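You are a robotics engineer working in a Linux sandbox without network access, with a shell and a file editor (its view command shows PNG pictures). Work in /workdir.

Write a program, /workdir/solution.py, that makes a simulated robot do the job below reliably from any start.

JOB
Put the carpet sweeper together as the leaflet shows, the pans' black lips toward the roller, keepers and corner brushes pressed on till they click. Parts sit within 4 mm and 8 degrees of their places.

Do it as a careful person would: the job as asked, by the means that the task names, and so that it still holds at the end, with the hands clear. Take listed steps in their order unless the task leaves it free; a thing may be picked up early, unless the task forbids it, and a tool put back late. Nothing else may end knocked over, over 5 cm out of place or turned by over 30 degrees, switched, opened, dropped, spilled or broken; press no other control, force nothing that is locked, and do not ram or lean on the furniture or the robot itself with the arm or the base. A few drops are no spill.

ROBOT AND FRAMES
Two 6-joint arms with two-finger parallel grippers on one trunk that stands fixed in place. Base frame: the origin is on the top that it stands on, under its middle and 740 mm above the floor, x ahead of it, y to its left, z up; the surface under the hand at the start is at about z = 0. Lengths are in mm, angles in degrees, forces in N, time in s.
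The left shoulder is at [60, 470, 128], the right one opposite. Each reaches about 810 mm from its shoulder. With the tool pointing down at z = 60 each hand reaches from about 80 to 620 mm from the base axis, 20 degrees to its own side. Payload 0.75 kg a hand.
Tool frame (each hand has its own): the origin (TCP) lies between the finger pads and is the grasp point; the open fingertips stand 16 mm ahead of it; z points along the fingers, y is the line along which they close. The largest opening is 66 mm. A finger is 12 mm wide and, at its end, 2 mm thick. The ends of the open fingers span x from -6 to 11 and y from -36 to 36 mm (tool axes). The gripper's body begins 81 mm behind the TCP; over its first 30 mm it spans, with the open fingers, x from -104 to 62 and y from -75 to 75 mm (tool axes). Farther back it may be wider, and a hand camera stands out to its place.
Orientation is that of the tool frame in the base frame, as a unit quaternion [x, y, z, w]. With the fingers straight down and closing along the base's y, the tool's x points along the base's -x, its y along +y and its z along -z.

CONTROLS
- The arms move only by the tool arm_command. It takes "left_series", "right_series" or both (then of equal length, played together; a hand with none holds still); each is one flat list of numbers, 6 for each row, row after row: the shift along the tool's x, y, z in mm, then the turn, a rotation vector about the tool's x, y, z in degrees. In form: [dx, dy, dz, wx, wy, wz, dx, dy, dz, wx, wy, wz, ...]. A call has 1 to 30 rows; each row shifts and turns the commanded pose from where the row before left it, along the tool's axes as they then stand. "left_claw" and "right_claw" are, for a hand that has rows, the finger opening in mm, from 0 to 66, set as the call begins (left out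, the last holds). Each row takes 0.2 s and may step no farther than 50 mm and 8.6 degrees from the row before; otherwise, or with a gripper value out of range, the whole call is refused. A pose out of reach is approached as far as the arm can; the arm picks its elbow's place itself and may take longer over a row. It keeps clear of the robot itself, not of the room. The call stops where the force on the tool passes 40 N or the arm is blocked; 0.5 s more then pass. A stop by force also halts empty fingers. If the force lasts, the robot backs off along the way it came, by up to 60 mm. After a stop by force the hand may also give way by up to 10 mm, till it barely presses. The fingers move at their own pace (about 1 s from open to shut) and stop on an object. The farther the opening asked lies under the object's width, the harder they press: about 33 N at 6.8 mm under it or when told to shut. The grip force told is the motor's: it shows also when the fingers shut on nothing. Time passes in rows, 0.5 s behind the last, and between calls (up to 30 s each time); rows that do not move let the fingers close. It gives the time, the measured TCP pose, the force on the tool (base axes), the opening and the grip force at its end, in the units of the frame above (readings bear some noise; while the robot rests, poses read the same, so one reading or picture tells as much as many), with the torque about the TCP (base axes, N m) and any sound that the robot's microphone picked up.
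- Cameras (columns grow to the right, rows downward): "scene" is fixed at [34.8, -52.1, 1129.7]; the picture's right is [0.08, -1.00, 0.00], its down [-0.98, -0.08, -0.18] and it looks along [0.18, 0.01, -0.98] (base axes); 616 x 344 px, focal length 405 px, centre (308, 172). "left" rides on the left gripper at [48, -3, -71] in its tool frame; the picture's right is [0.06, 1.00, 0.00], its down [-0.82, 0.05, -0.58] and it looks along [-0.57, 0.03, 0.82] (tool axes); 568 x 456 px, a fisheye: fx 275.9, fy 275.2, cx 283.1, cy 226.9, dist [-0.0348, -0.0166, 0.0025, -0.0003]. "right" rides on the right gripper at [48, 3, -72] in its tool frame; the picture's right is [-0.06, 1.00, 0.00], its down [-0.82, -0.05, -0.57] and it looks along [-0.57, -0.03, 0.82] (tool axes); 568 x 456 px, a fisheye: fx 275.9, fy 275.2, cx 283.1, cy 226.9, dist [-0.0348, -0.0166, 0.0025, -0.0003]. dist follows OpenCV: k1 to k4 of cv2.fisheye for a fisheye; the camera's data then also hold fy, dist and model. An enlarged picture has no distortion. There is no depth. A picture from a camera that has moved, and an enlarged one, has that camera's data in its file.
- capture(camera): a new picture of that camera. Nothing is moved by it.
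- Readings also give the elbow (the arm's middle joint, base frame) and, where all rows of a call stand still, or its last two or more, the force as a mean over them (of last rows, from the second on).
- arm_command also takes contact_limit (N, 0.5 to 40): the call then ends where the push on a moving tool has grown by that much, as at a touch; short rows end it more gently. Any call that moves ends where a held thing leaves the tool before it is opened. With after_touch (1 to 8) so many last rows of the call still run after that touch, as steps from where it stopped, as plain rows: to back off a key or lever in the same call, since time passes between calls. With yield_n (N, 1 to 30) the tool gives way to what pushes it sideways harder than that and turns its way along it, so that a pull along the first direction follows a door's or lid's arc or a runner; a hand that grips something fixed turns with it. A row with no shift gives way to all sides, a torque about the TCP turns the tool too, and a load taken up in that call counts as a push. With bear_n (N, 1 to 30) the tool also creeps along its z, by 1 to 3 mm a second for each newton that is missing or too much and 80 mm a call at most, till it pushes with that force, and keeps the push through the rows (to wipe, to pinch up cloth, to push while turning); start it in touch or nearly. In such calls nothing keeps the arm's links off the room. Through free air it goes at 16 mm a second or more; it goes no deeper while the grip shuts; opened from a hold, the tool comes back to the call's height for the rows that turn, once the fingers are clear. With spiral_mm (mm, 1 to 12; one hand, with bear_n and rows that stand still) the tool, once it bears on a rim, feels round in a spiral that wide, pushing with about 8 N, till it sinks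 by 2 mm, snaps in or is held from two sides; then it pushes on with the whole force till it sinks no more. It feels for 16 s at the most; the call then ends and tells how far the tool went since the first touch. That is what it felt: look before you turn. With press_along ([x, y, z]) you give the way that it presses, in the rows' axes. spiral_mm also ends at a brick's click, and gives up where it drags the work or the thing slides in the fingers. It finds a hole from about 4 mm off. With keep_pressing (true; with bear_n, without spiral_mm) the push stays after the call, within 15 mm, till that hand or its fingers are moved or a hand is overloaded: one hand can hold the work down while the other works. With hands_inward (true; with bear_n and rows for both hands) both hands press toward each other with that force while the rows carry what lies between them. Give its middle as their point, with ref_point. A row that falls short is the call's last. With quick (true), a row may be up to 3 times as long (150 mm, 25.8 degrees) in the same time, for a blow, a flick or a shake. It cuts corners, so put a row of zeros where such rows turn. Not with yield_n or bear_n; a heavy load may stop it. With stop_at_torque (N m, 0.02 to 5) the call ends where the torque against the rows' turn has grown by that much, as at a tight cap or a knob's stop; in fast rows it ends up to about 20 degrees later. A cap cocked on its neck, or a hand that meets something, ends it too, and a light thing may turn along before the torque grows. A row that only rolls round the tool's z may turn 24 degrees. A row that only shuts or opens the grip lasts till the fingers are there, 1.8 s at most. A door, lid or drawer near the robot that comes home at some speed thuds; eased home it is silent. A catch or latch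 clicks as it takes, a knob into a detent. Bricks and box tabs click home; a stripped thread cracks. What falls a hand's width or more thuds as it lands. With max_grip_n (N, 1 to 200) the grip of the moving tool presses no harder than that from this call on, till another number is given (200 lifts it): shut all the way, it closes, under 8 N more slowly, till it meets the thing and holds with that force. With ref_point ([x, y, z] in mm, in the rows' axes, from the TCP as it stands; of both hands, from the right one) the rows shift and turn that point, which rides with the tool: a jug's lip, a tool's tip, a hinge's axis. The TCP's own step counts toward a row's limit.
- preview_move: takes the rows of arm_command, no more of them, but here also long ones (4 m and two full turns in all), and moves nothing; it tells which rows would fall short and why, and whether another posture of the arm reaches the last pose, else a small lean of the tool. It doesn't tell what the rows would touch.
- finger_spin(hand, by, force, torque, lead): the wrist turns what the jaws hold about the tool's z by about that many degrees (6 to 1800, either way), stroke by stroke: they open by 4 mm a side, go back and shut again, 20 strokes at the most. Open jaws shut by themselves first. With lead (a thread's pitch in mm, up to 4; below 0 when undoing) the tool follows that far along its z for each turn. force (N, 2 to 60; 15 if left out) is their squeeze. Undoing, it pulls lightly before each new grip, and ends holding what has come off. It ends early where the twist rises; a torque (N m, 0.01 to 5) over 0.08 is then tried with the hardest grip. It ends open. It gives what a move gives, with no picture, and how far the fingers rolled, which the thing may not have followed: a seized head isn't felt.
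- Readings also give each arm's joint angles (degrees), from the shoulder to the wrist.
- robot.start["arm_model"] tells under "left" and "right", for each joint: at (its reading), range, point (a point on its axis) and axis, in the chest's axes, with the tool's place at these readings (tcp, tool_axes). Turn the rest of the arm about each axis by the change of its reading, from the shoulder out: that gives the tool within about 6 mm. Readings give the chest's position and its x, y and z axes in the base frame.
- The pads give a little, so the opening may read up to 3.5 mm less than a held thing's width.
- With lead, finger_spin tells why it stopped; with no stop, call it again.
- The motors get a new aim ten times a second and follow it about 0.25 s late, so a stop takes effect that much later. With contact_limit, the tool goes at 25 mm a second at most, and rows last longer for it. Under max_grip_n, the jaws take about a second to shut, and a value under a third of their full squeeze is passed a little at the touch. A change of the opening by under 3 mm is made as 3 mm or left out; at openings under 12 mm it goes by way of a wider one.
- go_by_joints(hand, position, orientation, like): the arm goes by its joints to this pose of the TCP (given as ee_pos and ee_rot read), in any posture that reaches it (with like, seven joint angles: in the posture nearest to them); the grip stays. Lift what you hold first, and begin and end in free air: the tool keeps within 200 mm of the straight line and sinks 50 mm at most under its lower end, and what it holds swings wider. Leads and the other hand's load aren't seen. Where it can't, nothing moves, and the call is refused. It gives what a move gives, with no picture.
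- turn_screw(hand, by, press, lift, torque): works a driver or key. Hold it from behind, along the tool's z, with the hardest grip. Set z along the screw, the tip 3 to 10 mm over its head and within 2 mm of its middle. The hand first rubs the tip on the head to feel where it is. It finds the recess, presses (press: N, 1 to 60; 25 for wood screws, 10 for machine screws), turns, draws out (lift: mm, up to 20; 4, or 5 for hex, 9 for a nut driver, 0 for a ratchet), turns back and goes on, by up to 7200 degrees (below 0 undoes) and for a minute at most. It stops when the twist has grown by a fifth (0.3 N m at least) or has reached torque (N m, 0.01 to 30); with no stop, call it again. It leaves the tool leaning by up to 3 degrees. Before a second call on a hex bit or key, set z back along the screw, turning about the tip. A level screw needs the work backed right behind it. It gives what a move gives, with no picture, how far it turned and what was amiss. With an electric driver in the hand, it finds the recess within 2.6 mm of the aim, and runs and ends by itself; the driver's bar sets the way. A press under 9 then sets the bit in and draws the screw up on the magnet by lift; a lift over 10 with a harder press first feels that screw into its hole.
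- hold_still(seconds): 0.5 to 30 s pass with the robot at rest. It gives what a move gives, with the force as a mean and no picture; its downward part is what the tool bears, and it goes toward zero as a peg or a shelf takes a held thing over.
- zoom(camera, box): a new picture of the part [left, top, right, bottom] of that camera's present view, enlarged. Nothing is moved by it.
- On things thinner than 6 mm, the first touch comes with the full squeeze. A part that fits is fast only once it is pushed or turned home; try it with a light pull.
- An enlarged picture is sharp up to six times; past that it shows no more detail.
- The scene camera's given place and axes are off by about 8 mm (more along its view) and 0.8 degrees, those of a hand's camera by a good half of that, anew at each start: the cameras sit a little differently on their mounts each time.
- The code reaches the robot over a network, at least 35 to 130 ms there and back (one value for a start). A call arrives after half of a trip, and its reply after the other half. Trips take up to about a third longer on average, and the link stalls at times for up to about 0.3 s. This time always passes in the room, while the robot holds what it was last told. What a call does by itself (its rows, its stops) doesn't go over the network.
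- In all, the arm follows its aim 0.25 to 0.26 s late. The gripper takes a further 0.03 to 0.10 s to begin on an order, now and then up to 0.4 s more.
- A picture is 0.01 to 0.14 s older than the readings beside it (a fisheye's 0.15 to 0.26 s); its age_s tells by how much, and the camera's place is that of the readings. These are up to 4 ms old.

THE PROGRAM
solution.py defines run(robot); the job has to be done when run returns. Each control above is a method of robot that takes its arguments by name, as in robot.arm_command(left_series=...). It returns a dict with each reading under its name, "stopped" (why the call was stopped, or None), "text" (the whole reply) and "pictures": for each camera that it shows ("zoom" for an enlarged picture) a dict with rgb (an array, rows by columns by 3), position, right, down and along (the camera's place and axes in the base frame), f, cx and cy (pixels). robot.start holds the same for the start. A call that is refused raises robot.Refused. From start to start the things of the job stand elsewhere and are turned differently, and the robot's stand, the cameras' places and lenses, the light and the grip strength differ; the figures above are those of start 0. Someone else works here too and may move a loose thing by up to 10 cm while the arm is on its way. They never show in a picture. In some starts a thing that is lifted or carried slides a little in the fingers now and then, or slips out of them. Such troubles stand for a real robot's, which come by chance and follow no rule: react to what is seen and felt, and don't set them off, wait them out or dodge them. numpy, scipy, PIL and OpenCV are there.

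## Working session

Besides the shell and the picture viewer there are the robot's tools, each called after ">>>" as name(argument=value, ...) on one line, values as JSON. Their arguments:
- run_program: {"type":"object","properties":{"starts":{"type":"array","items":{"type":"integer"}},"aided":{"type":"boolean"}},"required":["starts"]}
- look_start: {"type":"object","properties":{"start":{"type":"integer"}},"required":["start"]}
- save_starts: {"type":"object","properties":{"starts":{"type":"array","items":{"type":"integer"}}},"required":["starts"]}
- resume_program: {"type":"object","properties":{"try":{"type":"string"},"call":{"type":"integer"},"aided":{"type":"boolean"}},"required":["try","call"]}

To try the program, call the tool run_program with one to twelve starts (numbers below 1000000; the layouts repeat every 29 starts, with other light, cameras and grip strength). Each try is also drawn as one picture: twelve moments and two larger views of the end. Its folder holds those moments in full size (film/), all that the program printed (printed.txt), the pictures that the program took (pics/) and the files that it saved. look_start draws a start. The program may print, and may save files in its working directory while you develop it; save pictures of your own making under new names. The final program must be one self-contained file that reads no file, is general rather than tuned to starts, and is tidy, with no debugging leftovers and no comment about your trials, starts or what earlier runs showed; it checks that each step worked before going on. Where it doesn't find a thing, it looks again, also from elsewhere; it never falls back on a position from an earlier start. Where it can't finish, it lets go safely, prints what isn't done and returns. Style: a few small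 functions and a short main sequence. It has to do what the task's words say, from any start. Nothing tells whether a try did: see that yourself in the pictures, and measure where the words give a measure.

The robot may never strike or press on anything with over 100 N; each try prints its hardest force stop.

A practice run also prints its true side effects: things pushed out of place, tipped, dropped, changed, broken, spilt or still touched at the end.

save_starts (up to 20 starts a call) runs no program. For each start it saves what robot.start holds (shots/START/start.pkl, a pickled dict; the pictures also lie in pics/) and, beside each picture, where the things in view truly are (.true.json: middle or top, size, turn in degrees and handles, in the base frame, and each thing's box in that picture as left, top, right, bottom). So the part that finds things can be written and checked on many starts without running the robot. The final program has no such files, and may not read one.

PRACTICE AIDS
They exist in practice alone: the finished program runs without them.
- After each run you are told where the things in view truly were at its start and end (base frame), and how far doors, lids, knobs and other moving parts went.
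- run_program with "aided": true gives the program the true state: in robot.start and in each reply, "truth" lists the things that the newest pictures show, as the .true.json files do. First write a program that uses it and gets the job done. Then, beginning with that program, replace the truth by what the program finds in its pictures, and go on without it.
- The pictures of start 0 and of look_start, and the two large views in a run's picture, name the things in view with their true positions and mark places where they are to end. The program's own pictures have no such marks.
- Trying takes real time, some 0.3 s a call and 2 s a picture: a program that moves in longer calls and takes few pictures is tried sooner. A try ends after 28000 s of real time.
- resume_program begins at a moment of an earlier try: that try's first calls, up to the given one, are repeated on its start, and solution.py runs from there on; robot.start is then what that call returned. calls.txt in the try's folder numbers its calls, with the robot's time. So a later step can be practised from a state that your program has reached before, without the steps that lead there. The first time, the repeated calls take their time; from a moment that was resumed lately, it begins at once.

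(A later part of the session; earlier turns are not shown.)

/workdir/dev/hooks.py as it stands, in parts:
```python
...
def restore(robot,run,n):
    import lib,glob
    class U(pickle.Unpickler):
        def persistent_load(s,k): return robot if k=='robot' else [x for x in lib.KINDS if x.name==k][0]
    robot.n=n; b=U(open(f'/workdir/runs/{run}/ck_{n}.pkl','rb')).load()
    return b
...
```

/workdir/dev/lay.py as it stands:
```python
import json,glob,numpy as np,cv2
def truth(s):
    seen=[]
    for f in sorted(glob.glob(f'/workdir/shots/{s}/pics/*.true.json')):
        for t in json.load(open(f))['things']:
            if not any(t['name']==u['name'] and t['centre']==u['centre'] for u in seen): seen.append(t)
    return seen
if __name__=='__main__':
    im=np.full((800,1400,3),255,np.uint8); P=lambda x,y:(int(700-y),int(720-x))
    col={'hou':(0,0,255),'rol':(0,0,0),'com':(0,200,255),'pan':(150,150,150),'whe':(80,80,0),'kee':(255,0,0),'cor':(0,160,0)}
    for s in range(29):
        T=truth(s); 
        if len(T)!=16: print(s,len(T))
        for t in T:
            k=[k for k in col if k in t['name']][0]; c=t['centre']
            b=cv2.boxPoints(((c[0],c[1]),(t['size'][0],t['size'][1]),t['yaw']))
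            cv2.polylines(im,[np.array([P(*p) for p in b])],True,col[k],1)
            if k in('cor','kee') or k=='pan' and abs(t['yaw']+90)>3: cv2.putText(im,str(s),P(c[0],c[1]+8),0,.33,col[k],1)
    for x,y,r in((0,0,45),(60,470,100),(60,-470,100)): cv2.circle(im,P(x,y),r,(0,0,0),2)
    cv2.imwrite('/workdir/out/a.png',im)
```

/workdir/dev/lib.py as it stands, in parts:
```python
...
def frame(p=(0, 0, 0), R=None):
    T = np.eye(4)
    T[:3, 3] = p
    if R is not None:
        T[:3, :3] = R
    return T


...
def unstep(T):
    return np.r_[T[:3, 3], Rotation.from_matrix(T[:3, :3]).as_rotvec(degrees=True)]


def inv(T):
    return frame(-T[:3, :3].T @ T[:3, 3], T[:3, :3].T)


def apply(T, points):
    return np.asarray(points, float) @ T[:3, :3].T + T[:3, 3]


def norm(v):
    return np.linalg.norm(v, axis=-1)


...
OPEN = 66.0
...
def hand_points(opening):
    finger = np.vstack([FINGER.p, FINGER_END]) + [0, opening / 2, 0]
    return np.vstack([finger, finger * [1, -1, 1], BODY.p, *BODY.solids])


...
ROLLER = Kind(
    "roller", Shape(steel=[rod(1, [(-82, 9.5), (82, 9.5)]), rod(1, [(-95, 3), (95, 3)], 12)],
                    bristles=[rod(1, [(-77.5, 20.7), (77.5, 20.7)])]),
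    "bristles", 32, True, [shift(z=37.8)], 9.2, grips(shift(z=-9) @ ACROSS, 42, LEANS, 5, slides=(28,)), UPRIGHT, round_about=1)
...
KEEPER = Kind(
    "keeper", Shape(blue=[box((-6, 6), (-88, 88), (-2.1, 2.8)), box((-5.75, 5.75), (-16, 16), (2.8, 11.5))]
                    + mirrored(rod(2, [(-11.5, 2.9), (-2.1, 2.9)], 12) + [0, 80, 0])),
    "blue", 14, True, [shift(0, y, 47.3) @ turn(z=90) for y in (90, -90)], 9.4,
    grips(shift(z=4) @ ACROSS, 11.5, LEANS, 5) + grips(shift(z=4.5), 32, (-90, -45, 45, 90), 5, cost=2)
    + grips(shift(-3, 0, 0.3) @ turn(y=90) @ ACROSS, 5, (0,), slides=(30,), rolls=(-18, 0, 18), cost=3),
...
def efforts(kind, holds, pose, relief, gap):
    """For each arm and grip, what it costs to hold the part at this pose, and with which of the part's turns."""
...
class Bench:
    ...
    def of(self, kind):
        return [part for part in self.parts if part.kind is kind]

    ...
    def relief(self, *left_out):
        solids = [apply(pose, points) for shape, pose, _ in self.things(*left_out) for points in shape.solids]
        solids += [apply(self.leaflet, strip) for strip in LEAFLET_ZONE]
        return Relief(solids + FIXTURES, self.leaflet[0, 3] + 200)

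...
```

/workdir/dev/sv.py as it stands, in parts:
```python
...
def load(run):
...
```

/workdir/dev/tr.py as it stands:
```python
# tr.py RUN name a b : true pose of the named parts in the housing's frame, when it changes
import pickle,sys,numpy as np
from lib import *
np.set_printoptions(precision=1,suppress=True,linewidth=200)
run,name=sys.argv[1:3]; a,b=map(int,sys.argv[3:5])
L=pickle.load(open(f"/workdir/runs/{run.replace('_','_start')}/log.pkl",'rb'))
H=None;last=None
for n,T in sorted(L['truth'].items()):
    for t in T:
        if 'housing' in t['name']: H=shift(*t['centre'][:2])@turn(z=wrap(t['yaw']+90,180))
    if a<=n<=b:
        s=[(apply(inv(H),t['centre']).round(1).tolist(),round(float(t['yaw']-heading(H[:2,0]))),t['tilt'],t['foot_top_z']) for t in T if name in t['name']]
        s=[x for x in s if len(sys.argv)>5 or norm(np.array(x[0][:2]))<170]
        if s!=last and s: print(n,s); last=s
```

View /workdir/out/a.png

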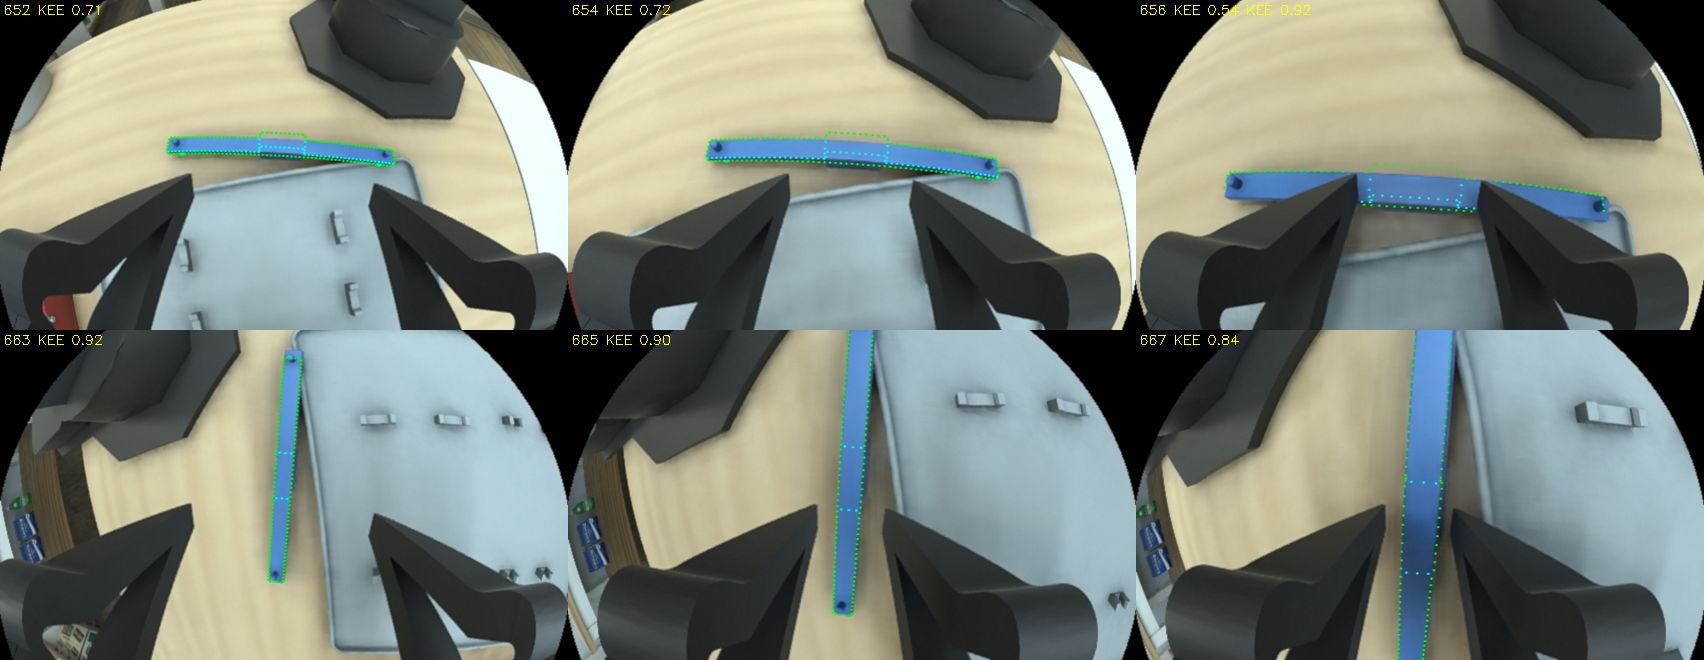

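```bash
cd /workdir/dev; export OMP_NUM_THREADS=1 OPENBLAS_NUM_THREADS=1; python - <<'E'
from lay import *
for s in range(29):
    print(s,[(t['name'][:12],t['centre'],t['tilt']) for t in truth(s) if t['tilt']>5 and 'wheel' not in t['name'] and 'roller' not in t['name']], sorted(t['tilt'] for t in truth(s) if 'wheel' in t['name'] or 'roller' in t['name']))
import pickle
L=pickle.load(open('/workdir/runs/027_start2/log.pkl','rb'))
for c in L['calls']:
    if c[0] in (806,813,818,820): print(c[0],c[3]['text'],'\n')
L=pickle.load(open('/workdir/runs/027_start9/log.pkl','rb'))
for c in L['calls'][-2:]:
    print(c[0],c[3]['text'],'\n')
E
python tr.py 027_2 keeper 790 822 all | cut -c1-250;  python fits.py 027_2 792 794 796 812 -c 2 -h 330
```

```text
0 [] [11, 11, 11, 11, 11]
1 [] [11, 11, 11, 11, 11]
2 [] [11, 11, 11, 11, 11]
3 [('axle keeper', [311.0, 140.0, 6.0], 90)] [11, 11, 11, 11, 11]
4 [('axle keeper', [216.0, 375.0, 15.0], 72)] [11, 11, 11, 11, 11]
5 [('axle keeper', [198.0, 233.0, 14.0], 8)] [11, 11, 11, 11, 11]
6 [] [11, 11, 11, 11, 11]
7 [] [11, 11, 11, 11, 11]
8 [] [11, 11, 11, 11, 11]
9 [('axle keeper', [185.0, 326.0, 12.0], 178)] [11, 11, 11, 11, 11]
10 [] [11, 11, 11, 11, 11]
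11 [] [11, 11, 11, 11, 11]
12 [] [11, 11, 11, 11, 11]
13 [] [11, 11, 11, 11, 11]
14 [] [11, 11, 11, 11, 11]
15 [] [11, 11, 11, 11, 11]
16 [] [11, 11, 11, 11, 11]
17 [] [11, 11, 11, 11, 11]
18 [] [11, 11, 11, 11, 11]
19 [] [11, 11, 11, 11, 11]
20 [] [11, 11, 11, 11, 11]
21 [] [11, 11, 11, 11, 11]
22 [] [11, 11, 11, 11, 11]
23 [] [11, 11, 11, 11, 11]
24 [] [11, 11, 11, 11, 11]
25 [] [11, 11, 11, 11, 11]
26 [] [11, 11, 11, 11, 11]
27 [] [11, 11, 11, 11, 11]
28 [('axle keeper', [170.0, 351.0, 6.0], 90)] [11, 11, 11, 11, 11]
806 time: 1284.9
left_ee_pos: [81.2, 302.9, 64.0]
left_ee_rot: [0.065, 0.925, 0.054, -0.37]
left_force: [0.3, 0.3, -2.7]
left_torque: [-0.04, -0.04, 0.01]
left_opening: 0.0
left_grasp_force: 25.8
left_joint angles: [51.4, -1.8, 0.0, 139.6, 26.4, 80.2, 29.7]
left_elbow: [91.2, 431.0, 429.9]
right_ee_pos: [303.1, -467.7, 239.2]
right_ee_rot: [0.021, 1.0, 0.006, 0.002]
right_force: [-0.4, 0.6, 0.3]
right_torque: [-0.02, 0.02, 0.0]
right_opening: 65.8
right_grasp_force: 0.1
right_joint angles: [-0.1, -22.0, 0.0, 110.0, 0.7, 91.9, 2.3]
right_elbow: [2.8, -470.0, 427.8]
left joints allow a turn about the tool's z of: [200.0, -140.0]
chest position: [-0.0, 0.3, 128.1]
chest axes: [[1.0, 0.0, 0.0], [0.0, 1.0, 0.0], [0.0, 0.0, 1.0]]
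stopped in row 5 (left hand): the held thing left the tool; the commanded pose is now the measured one 

813 time: 1293.8
left_ee_pos: [131.6, 276.7, 52.5]
left_ee_rot: [0.202, 0.825, 0.139, -0.509]
left_force: [-1.5, 1.9, 4.6]
left_torque: [-0.22, -0.74, 0.14]
left_opening: 43.6
left_grasp_force: 0.1
left_joint angles: [50.8, 24.1, 0.0, 118.0, 19.7, 99.4, 14.8]
left_elbow: [172.1, 333.1, 378.0]
right_ee_pos: [303.0, -467.7, 239.2]
right_ee_rot: [0.021, 1.0, 0.006, 0.002]
right_force: [-0.1, -0.3, -0.9]
right_torque: [-0.02, -0.03, 0.0]
right_opening: 65.8
right_grasp_force: 0.0
right_joint angles: [-0.1, -22.0, 0.0, 110.0, 0.7, 91.9, 2.3]
right_elbow: [2.8, -470.0, 427.8]
left joints allow a turn about the tool's z of: [190.0, -160.0]
chest position: [-0.0, 0.3, 128.1]
chest axes: [[1.0, 0.0, 0.0001], [0.0, 1.0, 0.0001], [-0.0001, -0.0001, 1.0]]
stops so far: 1, the hardest at 46 N
stopped in row 6 (left hand): the force on the tool passed its limit at 46 N (the readings are from after the stop); the commanded pose is now the measured one 

818 time: 1300.0
left_ee_pos: [195.5, 245.0, 174.8]
left_ee_rot: [0.185, 0.828, 0.141, -0.51]
left_force: [1.0, 0.1, -1.2]
left_torque: [-0.1, -0.04, 0.01]
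left_opening: 65.5
left_grasp_force: 0.0
left_joint angles: [46.4, 19.4, 0.0, 96.0, 20.5, 125.6, 23.4]
left_elbow: [166.9, 357.2, 390.8]
left hand out of reach, approached as far as the arm can: row 4 (row 4: joint 5 at its end (1 is at the shoulder); short by 31.0 mm and 0.0 degrees)
right_ee_pos: [303.0, -467.7, 239.2]
right_ee_rot: [0.021, 1.0, 0.006, 0.002]
right_force: [0.2, 0.1, -0.8]
right_torque: [0.03, 0.04, -0.04]
right_opening: 65.8
right_grasp_force: 0.1
right_joint angles: [-0.1, -22.0, 0.0, 110.0, 0.7, 91.9, 2.3]
right_elbow: [2.8, -470.0, 427.8]
left joints allow a turn about the tool's z of: [190.0, -150.0]
chest position: [-0.0, 0.3, 128.1]
chest axes: [[1.0, 0.0, 0.0], [0.0, 1.0, 0.0], [0.0, 0.0, 1.0]]
stops so far: 1, the hardest at 46 N 

820 time: 1302.1
left_ee_pos: [195.8, 244.9, 173.4]
left_ee_rot: [0.183, 0.827, 0.142, -0.512]
left_force: [0.9, -1.4, 0.0]
left_torque: [-0.03, 0.04, -0.02]
left_opening: 65.5
left_grasp_force: 0.2
left_joint angles: [46.4, 19.7, 0.0, 96.1, 20.5, 125.5, 23.4]
left_elbow: [168.1, 355.8, 389.9]
left hand out of reach, approached as far as the arm can: row 1 (row 1: joint 5 at its end (1 is at the shoulder); short by 39.0 mm and 1.0 degrees)
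right_ee_pos: [303.0, -467.7, 239.2]
right_ee_rot: [0.021, 1.0, 0.006, 0.002]
right_force: [0.8, -0.7, 0.5]
right_torque: [-0.01, -0.01, 0.0]
right_opening: 65.8
right_grasp_force: 0.1
right_joint angles: [-0.1, -22.0, 0.0, 110.0, 0.7, 91.9, 2.3]
right_elbow: [2.8, -470.0, 427.8]
left joints allow a turn about the tool's z of: [190.0, -150.0]
chest position: [-0.0, 0.3, 128.1]
chest axes: [[1.0, 0.0, 0.0], [0.0, 1.0, 0.0], [0.0, 0.0, 1.0]]
stops so far: 1, the hardest at 46 N 

730 time: 1266.0
left_ee_pos: [310.5, 472.7, 240.6]
left_ee_rot: [-0.022, 1.0, 0.003, 0.017]
left_force: [0.0, -0.4, 0.1]
left_torque: [0.0, -0.04, -0.01]
left_opening: 65.9
left_grasp_force: 0.0
left_joint angles: [-0.4, -21.8, 0.0, 109.6, -0.4, 90.2, 2.1]
left_elbow: [4.0, 470.2, 429.0]
right_ee_pos: [55.0, -63.1, 122.1]
right_ee_rot: [0.446, 0.865, -0.063, 0.221]
right_force: [-0.2, -0.5, 1.1]
right_torque: [-0.07, 0.01, 0.01]
right_opening: 65.8
right_grasp_force: 0.0
right_joint angles: [98.5, 25.4, 0.0, 78.7, -16.2, 97.1, 154.0]
right_elbow: [33.1, -289.9, 373.9]
right hand out of reach, approached as far as the arm can: row 21 (row 21: the arm would meet the robot's body; short by 20.0 mm and 0.0 degrees)
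right joints allow a turn about the tool's z of: [20.0, 0.0]
chest position: [-0.1, -0.1, 128.2]
chest axes: [[1.0, 0.0, 0.0], [0.0, 1.0, 0.0], [0.0, 0.0, 1.0]]
stops so far: 3, the hardest at 57 N 

731 time: 1272.0
left_ee_pos: [310.5, 472.7, 240.6]
left_ee_rot: [-0.022, 1.0, 0.003, 0.017]
left_force: [-0.3, -0.1, 0.5]
left_torque: [-0.02, -0.01, 0.04]
left_opening: 65.9
left_grasp_force: 0.1
left_joint angles: [-0.4, -21.8, 0.0, 109.6, -0.4, 90.2, 2.1]
left_elbow: [4.0, 470.2, 429.0]
right_ee_pos: [311.5, -477.3, 239.6]
right_ee_rot: [-0.002, 1.0, -0.019, 0.019]
right_force: [1.4, 1.1, 0.3]
right_torque: [-0.04, -0.04, -0.05]
right_opening: 65.8
right_grasp_force: 0.0
right_joint angles: [0.1, -21.8, 0.0, 109.8, -2.2, 89.8, -0.3]
right_elbow: [4.1, -469.9, 429.0]
right joints allow a turn about the tool's z of: [170.0, -170.0]
chest position: [-0.1, -0.1, 128.2]
chest axes: [[1.0, 0.0, 0.0], [0.0, 1.0, 0.0], [0.0, 0.0, 1.0]]
stops so far: 3, the hardest at 57 N 

790 [([0.4, 90.0, 48.0], -91, 0, [36.0, 59.0]), ([-271.1, 292.3, 12.0], -6, 0, [0.0, 23.0])]
795 [([0.4, 90.0, 48.0], -91, 0, [36.0, 59.0]), ([-271.1, 292.3, 12.0], -6, 3, [0.0, 23.0])]
797 [([0.4, 90.0, 48.0], -91, 0, [36.0, 59.0]), ([-272.1, 292.3, 12.0], -6, 0, [0.0, 23.0])]
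801 [([0.4, 90.0, 48.0], -91, 0, [36.0, 59.0]), ([-273.1, 291.3, 12.0], -5, 4, [0.0, 23.0])]
802 [([0.4, 90.0, 48.0], -91, 0, [36.0, 59.0]), ([-272.1, 291.3, 12.0], -5, 6, [0.0, 24.0])]
803 [([0.4, 90.0, 48.0], -91, 0, [36.0, 59.0]), ([-272.1, 291.3, 12.0], -5, 8, [-1.0, 24.0])]
804 [([0.4, 90.0, 48.0], -91, 0, [36.0, 59.0]), ([-267.1, 291.4, 10.0], -5, 39, [-3.0, 23.0])]
805 [([0.4, 90.0, 48.0], -91, 0, [36.0, 59.0]), ([-267.1, 292.4, 8.0], -5, 56, [-3.0, 20.0])]
806 [([0.4, 90.0, 48.0], -91, 0, [36.0, 59.0]), ([-263.4, 304.5, 6.0], -30, 90, [0.0, 12.0])]
```

View /workdir/out/a.png

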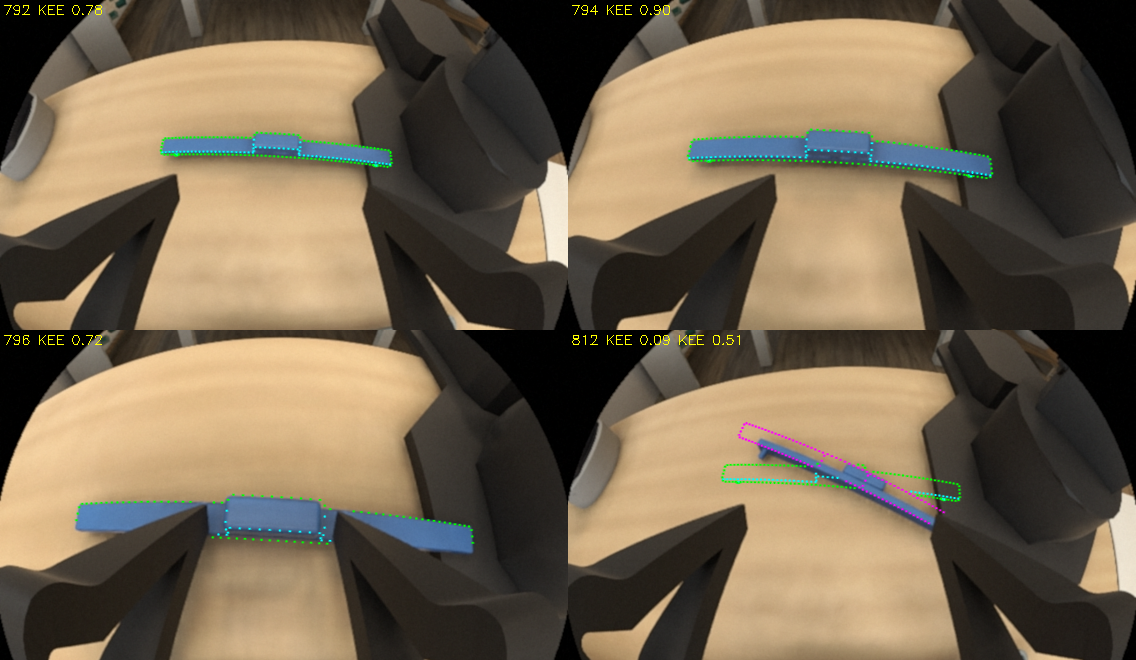

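```bash
cd /workdir/dev; export OMP_NUM_THREADS=1 OPENBLAS_NUM_THREADS=1; cat sv.py t29.py t19.py viz.py; cat > t60.py <<'E'
import lib,hooks,types
from lib import *
np.set_printoptions(precision=1,suppress=True,linewidth=200)
for run,n in (('027_start2',790),('027_start9',650)):
    b=hooks.restore(types.SimpleNamespace(),run,n)
    print([unstep(inv(b.housing)@p.pose)[:3] for p in b.of(ROLLER)])
    for seat in (0,1):
      for gap in (3,2):
        c,_=efforts(KEEPER,KEEPER.grips,b.housing@KEEPER.seats[seat],b.relief(*b.of(KEEPER)),gap)
        print(seat,gap,c.min(0)[:30])
T=frame([55,-63.1,122.1],Rotation.from_quat([0.446,0.865,-0.063,0.221]).as_matrix())
p=apply(T,hand_points(OPEN)); i=norm(p[:,:2]).argmin(); print(p[i],norm(p[i,:2]),hand_points(OPEN)[i])
E
python t60.py
```

```text
# survey data loader
import lib,glob,pickle,aid,sys,time
from lib import *
from viz import *
def load(run):
    run=glob.glob('/workdir/runs/'+run.replace('_','_start'))[0]; L=pickle.load(open(run+'/log.pkl','rb'))
    n0=L.get('survey',41); ids=[v for v in L['views'] if int(v.split('_')[0])>n0][:16]
    views=[getview(lib,run,v,L) for v in ids]; last=int(ids[-1].split('_')[0])
    T=[]
    for n in sorted(L['truth'],reverse=True):
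        if n<=last:
            for t in L['truth'][n]:
                if not any(t['name']==u['name'] and norm(np.subtract(t['centre'],u['centre']))<8 for u in T): T.append(t)
    H=[f for f in L['fits'] if f['shape']=='HOUSING' and f['n']<=n0][-1]
    import hooks
    ck=sorted(glob.glob(run+'/ck_*.pkl'),key=lambda f:int(f.split('_')[-1][:-4]))[0]
    class R: pass
    b=hooks.restore(R(),run.split('/')[-1],int(ck.split('_')[-1][:-4])); b.parts=[]
    h=[t for t in T if 'housing' in t['name']][0]; corr=b.housing@inv(shift(*h['centre'][:2])@turn(z=wrap(h['yaw']+90,180)))
    for t in T: t['at']=apply(corr,t['centre']); t['kind']=aid.kind_of(t)
    return b,views,[t for t in T if t['kind']]
RUNS=['020_%d'%s for s in(0,1,5,7,11,24)]+['024_%d'%s for s in range(116,124)]+['025_%d'%s for s in(3,28,2,13,17,20,23,9)]
def mosaic(views,level):
    ch=[]
    for k in range(3):
        for v in views: v.maps['c']=v.smooth[...,2-k].copy()
        ch.append(from_above(views,'c',level))
    return np.stack(ch,-1)[::-1,::-1].clip(0,255).astype(np.uint8)
from sv import *
import io,contextlib,re
lib.DEBUG=1
for r in sys.argv[1:] or RUNS:
    b,views,T=load(r); t0=time.time(); f=io.StringIO()
    with contextlib.redirect_stdout(f):
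        for k in KINDS: spot(b,k,views)
    sc=[re.findall(k.name+r' (0\.\d+)',f.getvalue()) for k in KINDS]
    out=[]
    for k,s in zip(KINDS,sc):
        ts=[t for t in T if t['kind'] is k]; o=k.name[:3]+' '+' '.join(x[1:] for x in s)
        for t in ts:
            d=[p.pose[:3,3]-t['at'] for p in b.of(k)]
            if not d: o+=' MISSING'; continue
            i=int(np.argmin(norm(np.array(d)))); P=b.of(k)[i].pose
            if norm(d[i])>6: o+=f' {d[i].round()}'
            up=abs(P[2,1])<.2 if k.round_about==1 else P[2,2]>.95
            if up!=(t['tilt']<30): o+=' TILT'
            if k is PAN and abs(wrap(heading(P[:2,0])-t['yaw']-90))>20: o+=' FLIP'
        out.append(o)
    print(r,' | '.join(out),round(time.time()-t0))
# offline planning over all layouts
import lib,aid,time,sys
from lib import *
from lay import truth
np.set_printoptions(precision=1,suppress=True,linewidth=200)
for s in map(int,sys.argv[1:]):
    b=Bench.__new__(Bench); T=truth(s); h=[t for t in T if 'housing' in t['name']][0]; b.housing=shift(*h['centre'][:2])@turn(z=h['yaw']+90); b.parts=[]; b.leaflet=shift(*min([t for t in T if "wheel" in t["name"]],key=lambda t:-t["centre"][1])["centre"][:2]+np.array([222,209]))
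    b.wood=np.ones((EXTENT/CELL).astype(int),bool); r=[t for t in T if 'roller' in t['name']][0]['centre']
    for y0 in (r[1]-135,r[1]-750): b.wood[int((r[0]-270+120)/2):,int((y0+740)/2):int((y0+1010)/2)]=0
    for t in T:
        k=aid.kind_of(t)
        if k: b.parts.append(Part(k,shift(*t['centre'])@turn(z={KEEPER:t['yaw'],BRUSH:0}.get(k,t['yaw']+90))))
        if k is KEEPER and t['centre'][2]<8: b.parts[-1].pose=b.parts[-1].pose@turn(y=90*(1 if s==3 else -1))
    t0=time.time(); out=[]
    for kind in KINDS:
        out.append('| '+kind.name[:2])
        for seat in range(len(kind.seats)):
            for k in range(4):
                try: leg=plan(b,kind,seat,np.zeros((2,len(kind.grips))))
                except Setback as e: out.append('FAIL'); break
                tl=[round(np.degrees(np.arccos(-min(1,max(-1,(P@leg.grip.tool)[2,2]))))) for P in (leg.part.pose,leg.goal)]
                leg.part.pose=leg.goal; out.append(f"{leg.side[0].upper()}{tl[0] if tl[0]==tl[1] else '%d/%d'%tuple(tl)}"+('*'*(leg.grip.cost>0))+('' if leg.final else '>'))
                if leg.final: leg.part.seat=seat; break
    print(s,' '.join(out).replace('> ','>'),round(time.time()-t0))
import cv2,numpy as np,pickle,json,os
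from mont import mont
np.set_printoptions(precision=2,suppress=True,linewidth=200)
def loadpic(f):
    j=json.load(open(f.replace('.png','.json'))); j['rgb']=cv2.imread(f)[...,::-1].copy(); return j
def canvas(view,s=2):
    return cv2.resize(view.rgb[...,::-1],None,fx=s,fy=s,interpolation=cv2.INTER_CUBIC)
def dots(im,px,s=2,col=(0,255,0),r=1):
    for i,(u,v) in enumerate(px):
        if abs(u)<5000 and abs(v)<5000:
            c=col if isinstance(col,tuple) else tuple(int(x) for x in col[i])
            cv2.circle(im,(int(((u+.5)*s-.5)*16),int(((v+.5)*s-.5)*16)),int(r*16),c,-1,cv2.LINE_AA,4)
    return im
def overlay(lib,view,items,s=1.5,others=()):
    im=canvas(view,s)
    for k,(sh,T) in enumerate(items):
        e=lib.Edges(sh,T,view,[o for o in others if o[0] is not sh or not np.allclose(o[1],T)])
        if len(e.px): dots(im,e.px,s,np.where(e.outline[:,None],(0,255,0),(255,255,0)) if k==0 else (255,0,255),r=.6)
    return im
def getview(lib,run,vid,L=None,pose=None):
    L=L or pickle.load(open(f'{run}/log.pkl','rb'))
    v=lib.View(loadpic(picfile(run,vid,L))); v.id=vid
    d=L['views'].get(vid)
    if d:
        v.balance(d['cast']); v.pose,v.tool,v.opening,v.read_joints,v.side=d['pose'],d['tool'],d['opening'],d['q'],d['side']
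        v.hidden=[(lib.FINGER,v.tool@s@lib.shift(y=v.opening/2),1.0) for s in (np.eye(4),lib.MIRROR)]
    return v
def picfile(run,vid,L):
    import glob
    if vid.startswith('000'): return f'{run}/pics/{vid}.png'
    fs=sorted((f for f in glob.glob(run+'/pics/*.png') if not os.path.basename(f).startswith('000')),key=lambda f:int(os.path.basename(f).split('_')[0]))
    ns=[c[0] for c in L['calls'] if c[1] in('capture','zoom')]
    return fs[len(fs)-len(ns)+ns.index(int(vid.split('_')[0]))]
[array([ 0.7, -1.5, 36.5])]
0 3 [  6.    4.3   2.9   1.8   1.    0.7   0.7   1.1   1.9   3.    4.6   6.    4.3   2.9   1.8   1.    0.7   0.7   1.1   1.9   3.    4.6 118.    6.6   5.3 115.7 118.    6.6   5.3 115.7]
0 2 [  6.    4.3   2.9   1.8   1.    0.7   0.7   1.1   1.9   3.    4.6   6.    4.3   2.9   1.8   1.    0.7   0.7   1.1   1.9   3.    4.6 118.    6.6   5.3 115.7 118.    6.6   5.3 115.7]
1 3 [107.  105.3 103.9 102.8 102.  101.7 101.7 102.1 102.9 104.  105.6 107.  105.3 103.9 102.8 102.  101.7 101.7 102.1 102.9 104.  105.6 118.    6.6   5.3 115.7 118.    6.6   5.3 115.7]
1 2 [  7.    5.3   3.9   2.8   2.    1.7   1.7   2.1   2.9   4.    5.6   7.    5.3   3.9   2.8   2.    1.7   1.7   2.1   2.9   4.    5.6 118.    6.6   5.3 115.7 118.    6.6   5.3 115.7]
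[array([ 1.3, -2.3, 36.9])]
0 3 [  6.    4.3   2.9   1.8   1.    0.7   0.7   1.1   1.9   3.    4.5   6.    4.3   2.9   1.8   1.    0.7   0.7   1.1   1.9   3.    4.5 117.9   6.6   5.3 115.6 117.9   6.6   5.3 115.6]
0 2 [  6.    4.3   2.9   1.8   1.    0.7   0.7   1.1   1.9   3.    4.5   6.    4.3   2.9   1.8   1.    0.7   0.7   1.1   1.9   3.    4.5 117.9   6.6   5.3 115.6 117.9   6.6   5.3 115.6]
1 3 [107.  105.3 103.9 102.8 102.  101.7 101.7 102.1 102.9 104.  105.5 107.  105.3 103.9 102.8 102.  101.7 101.7 102.1 102.9 104.  105.5 118.1   6.6   5.2 115.6 118.1   6.6   5.2 115.6]
1 2 [  7.    5.3   3.9   2.8   2.    1.7   1.7   2.1   2.9   4.    5.5   7.    5.3   3.9   2.8   2.    1.7   1.7   2.1   2.9   4.    5.5 118.1   6.6   5.2 115.6 118.1   6.6   5.2 115.6]
[ -2.6   0.4 216.3] 2.645335374831132 [  35.     0.  -122.5]
```

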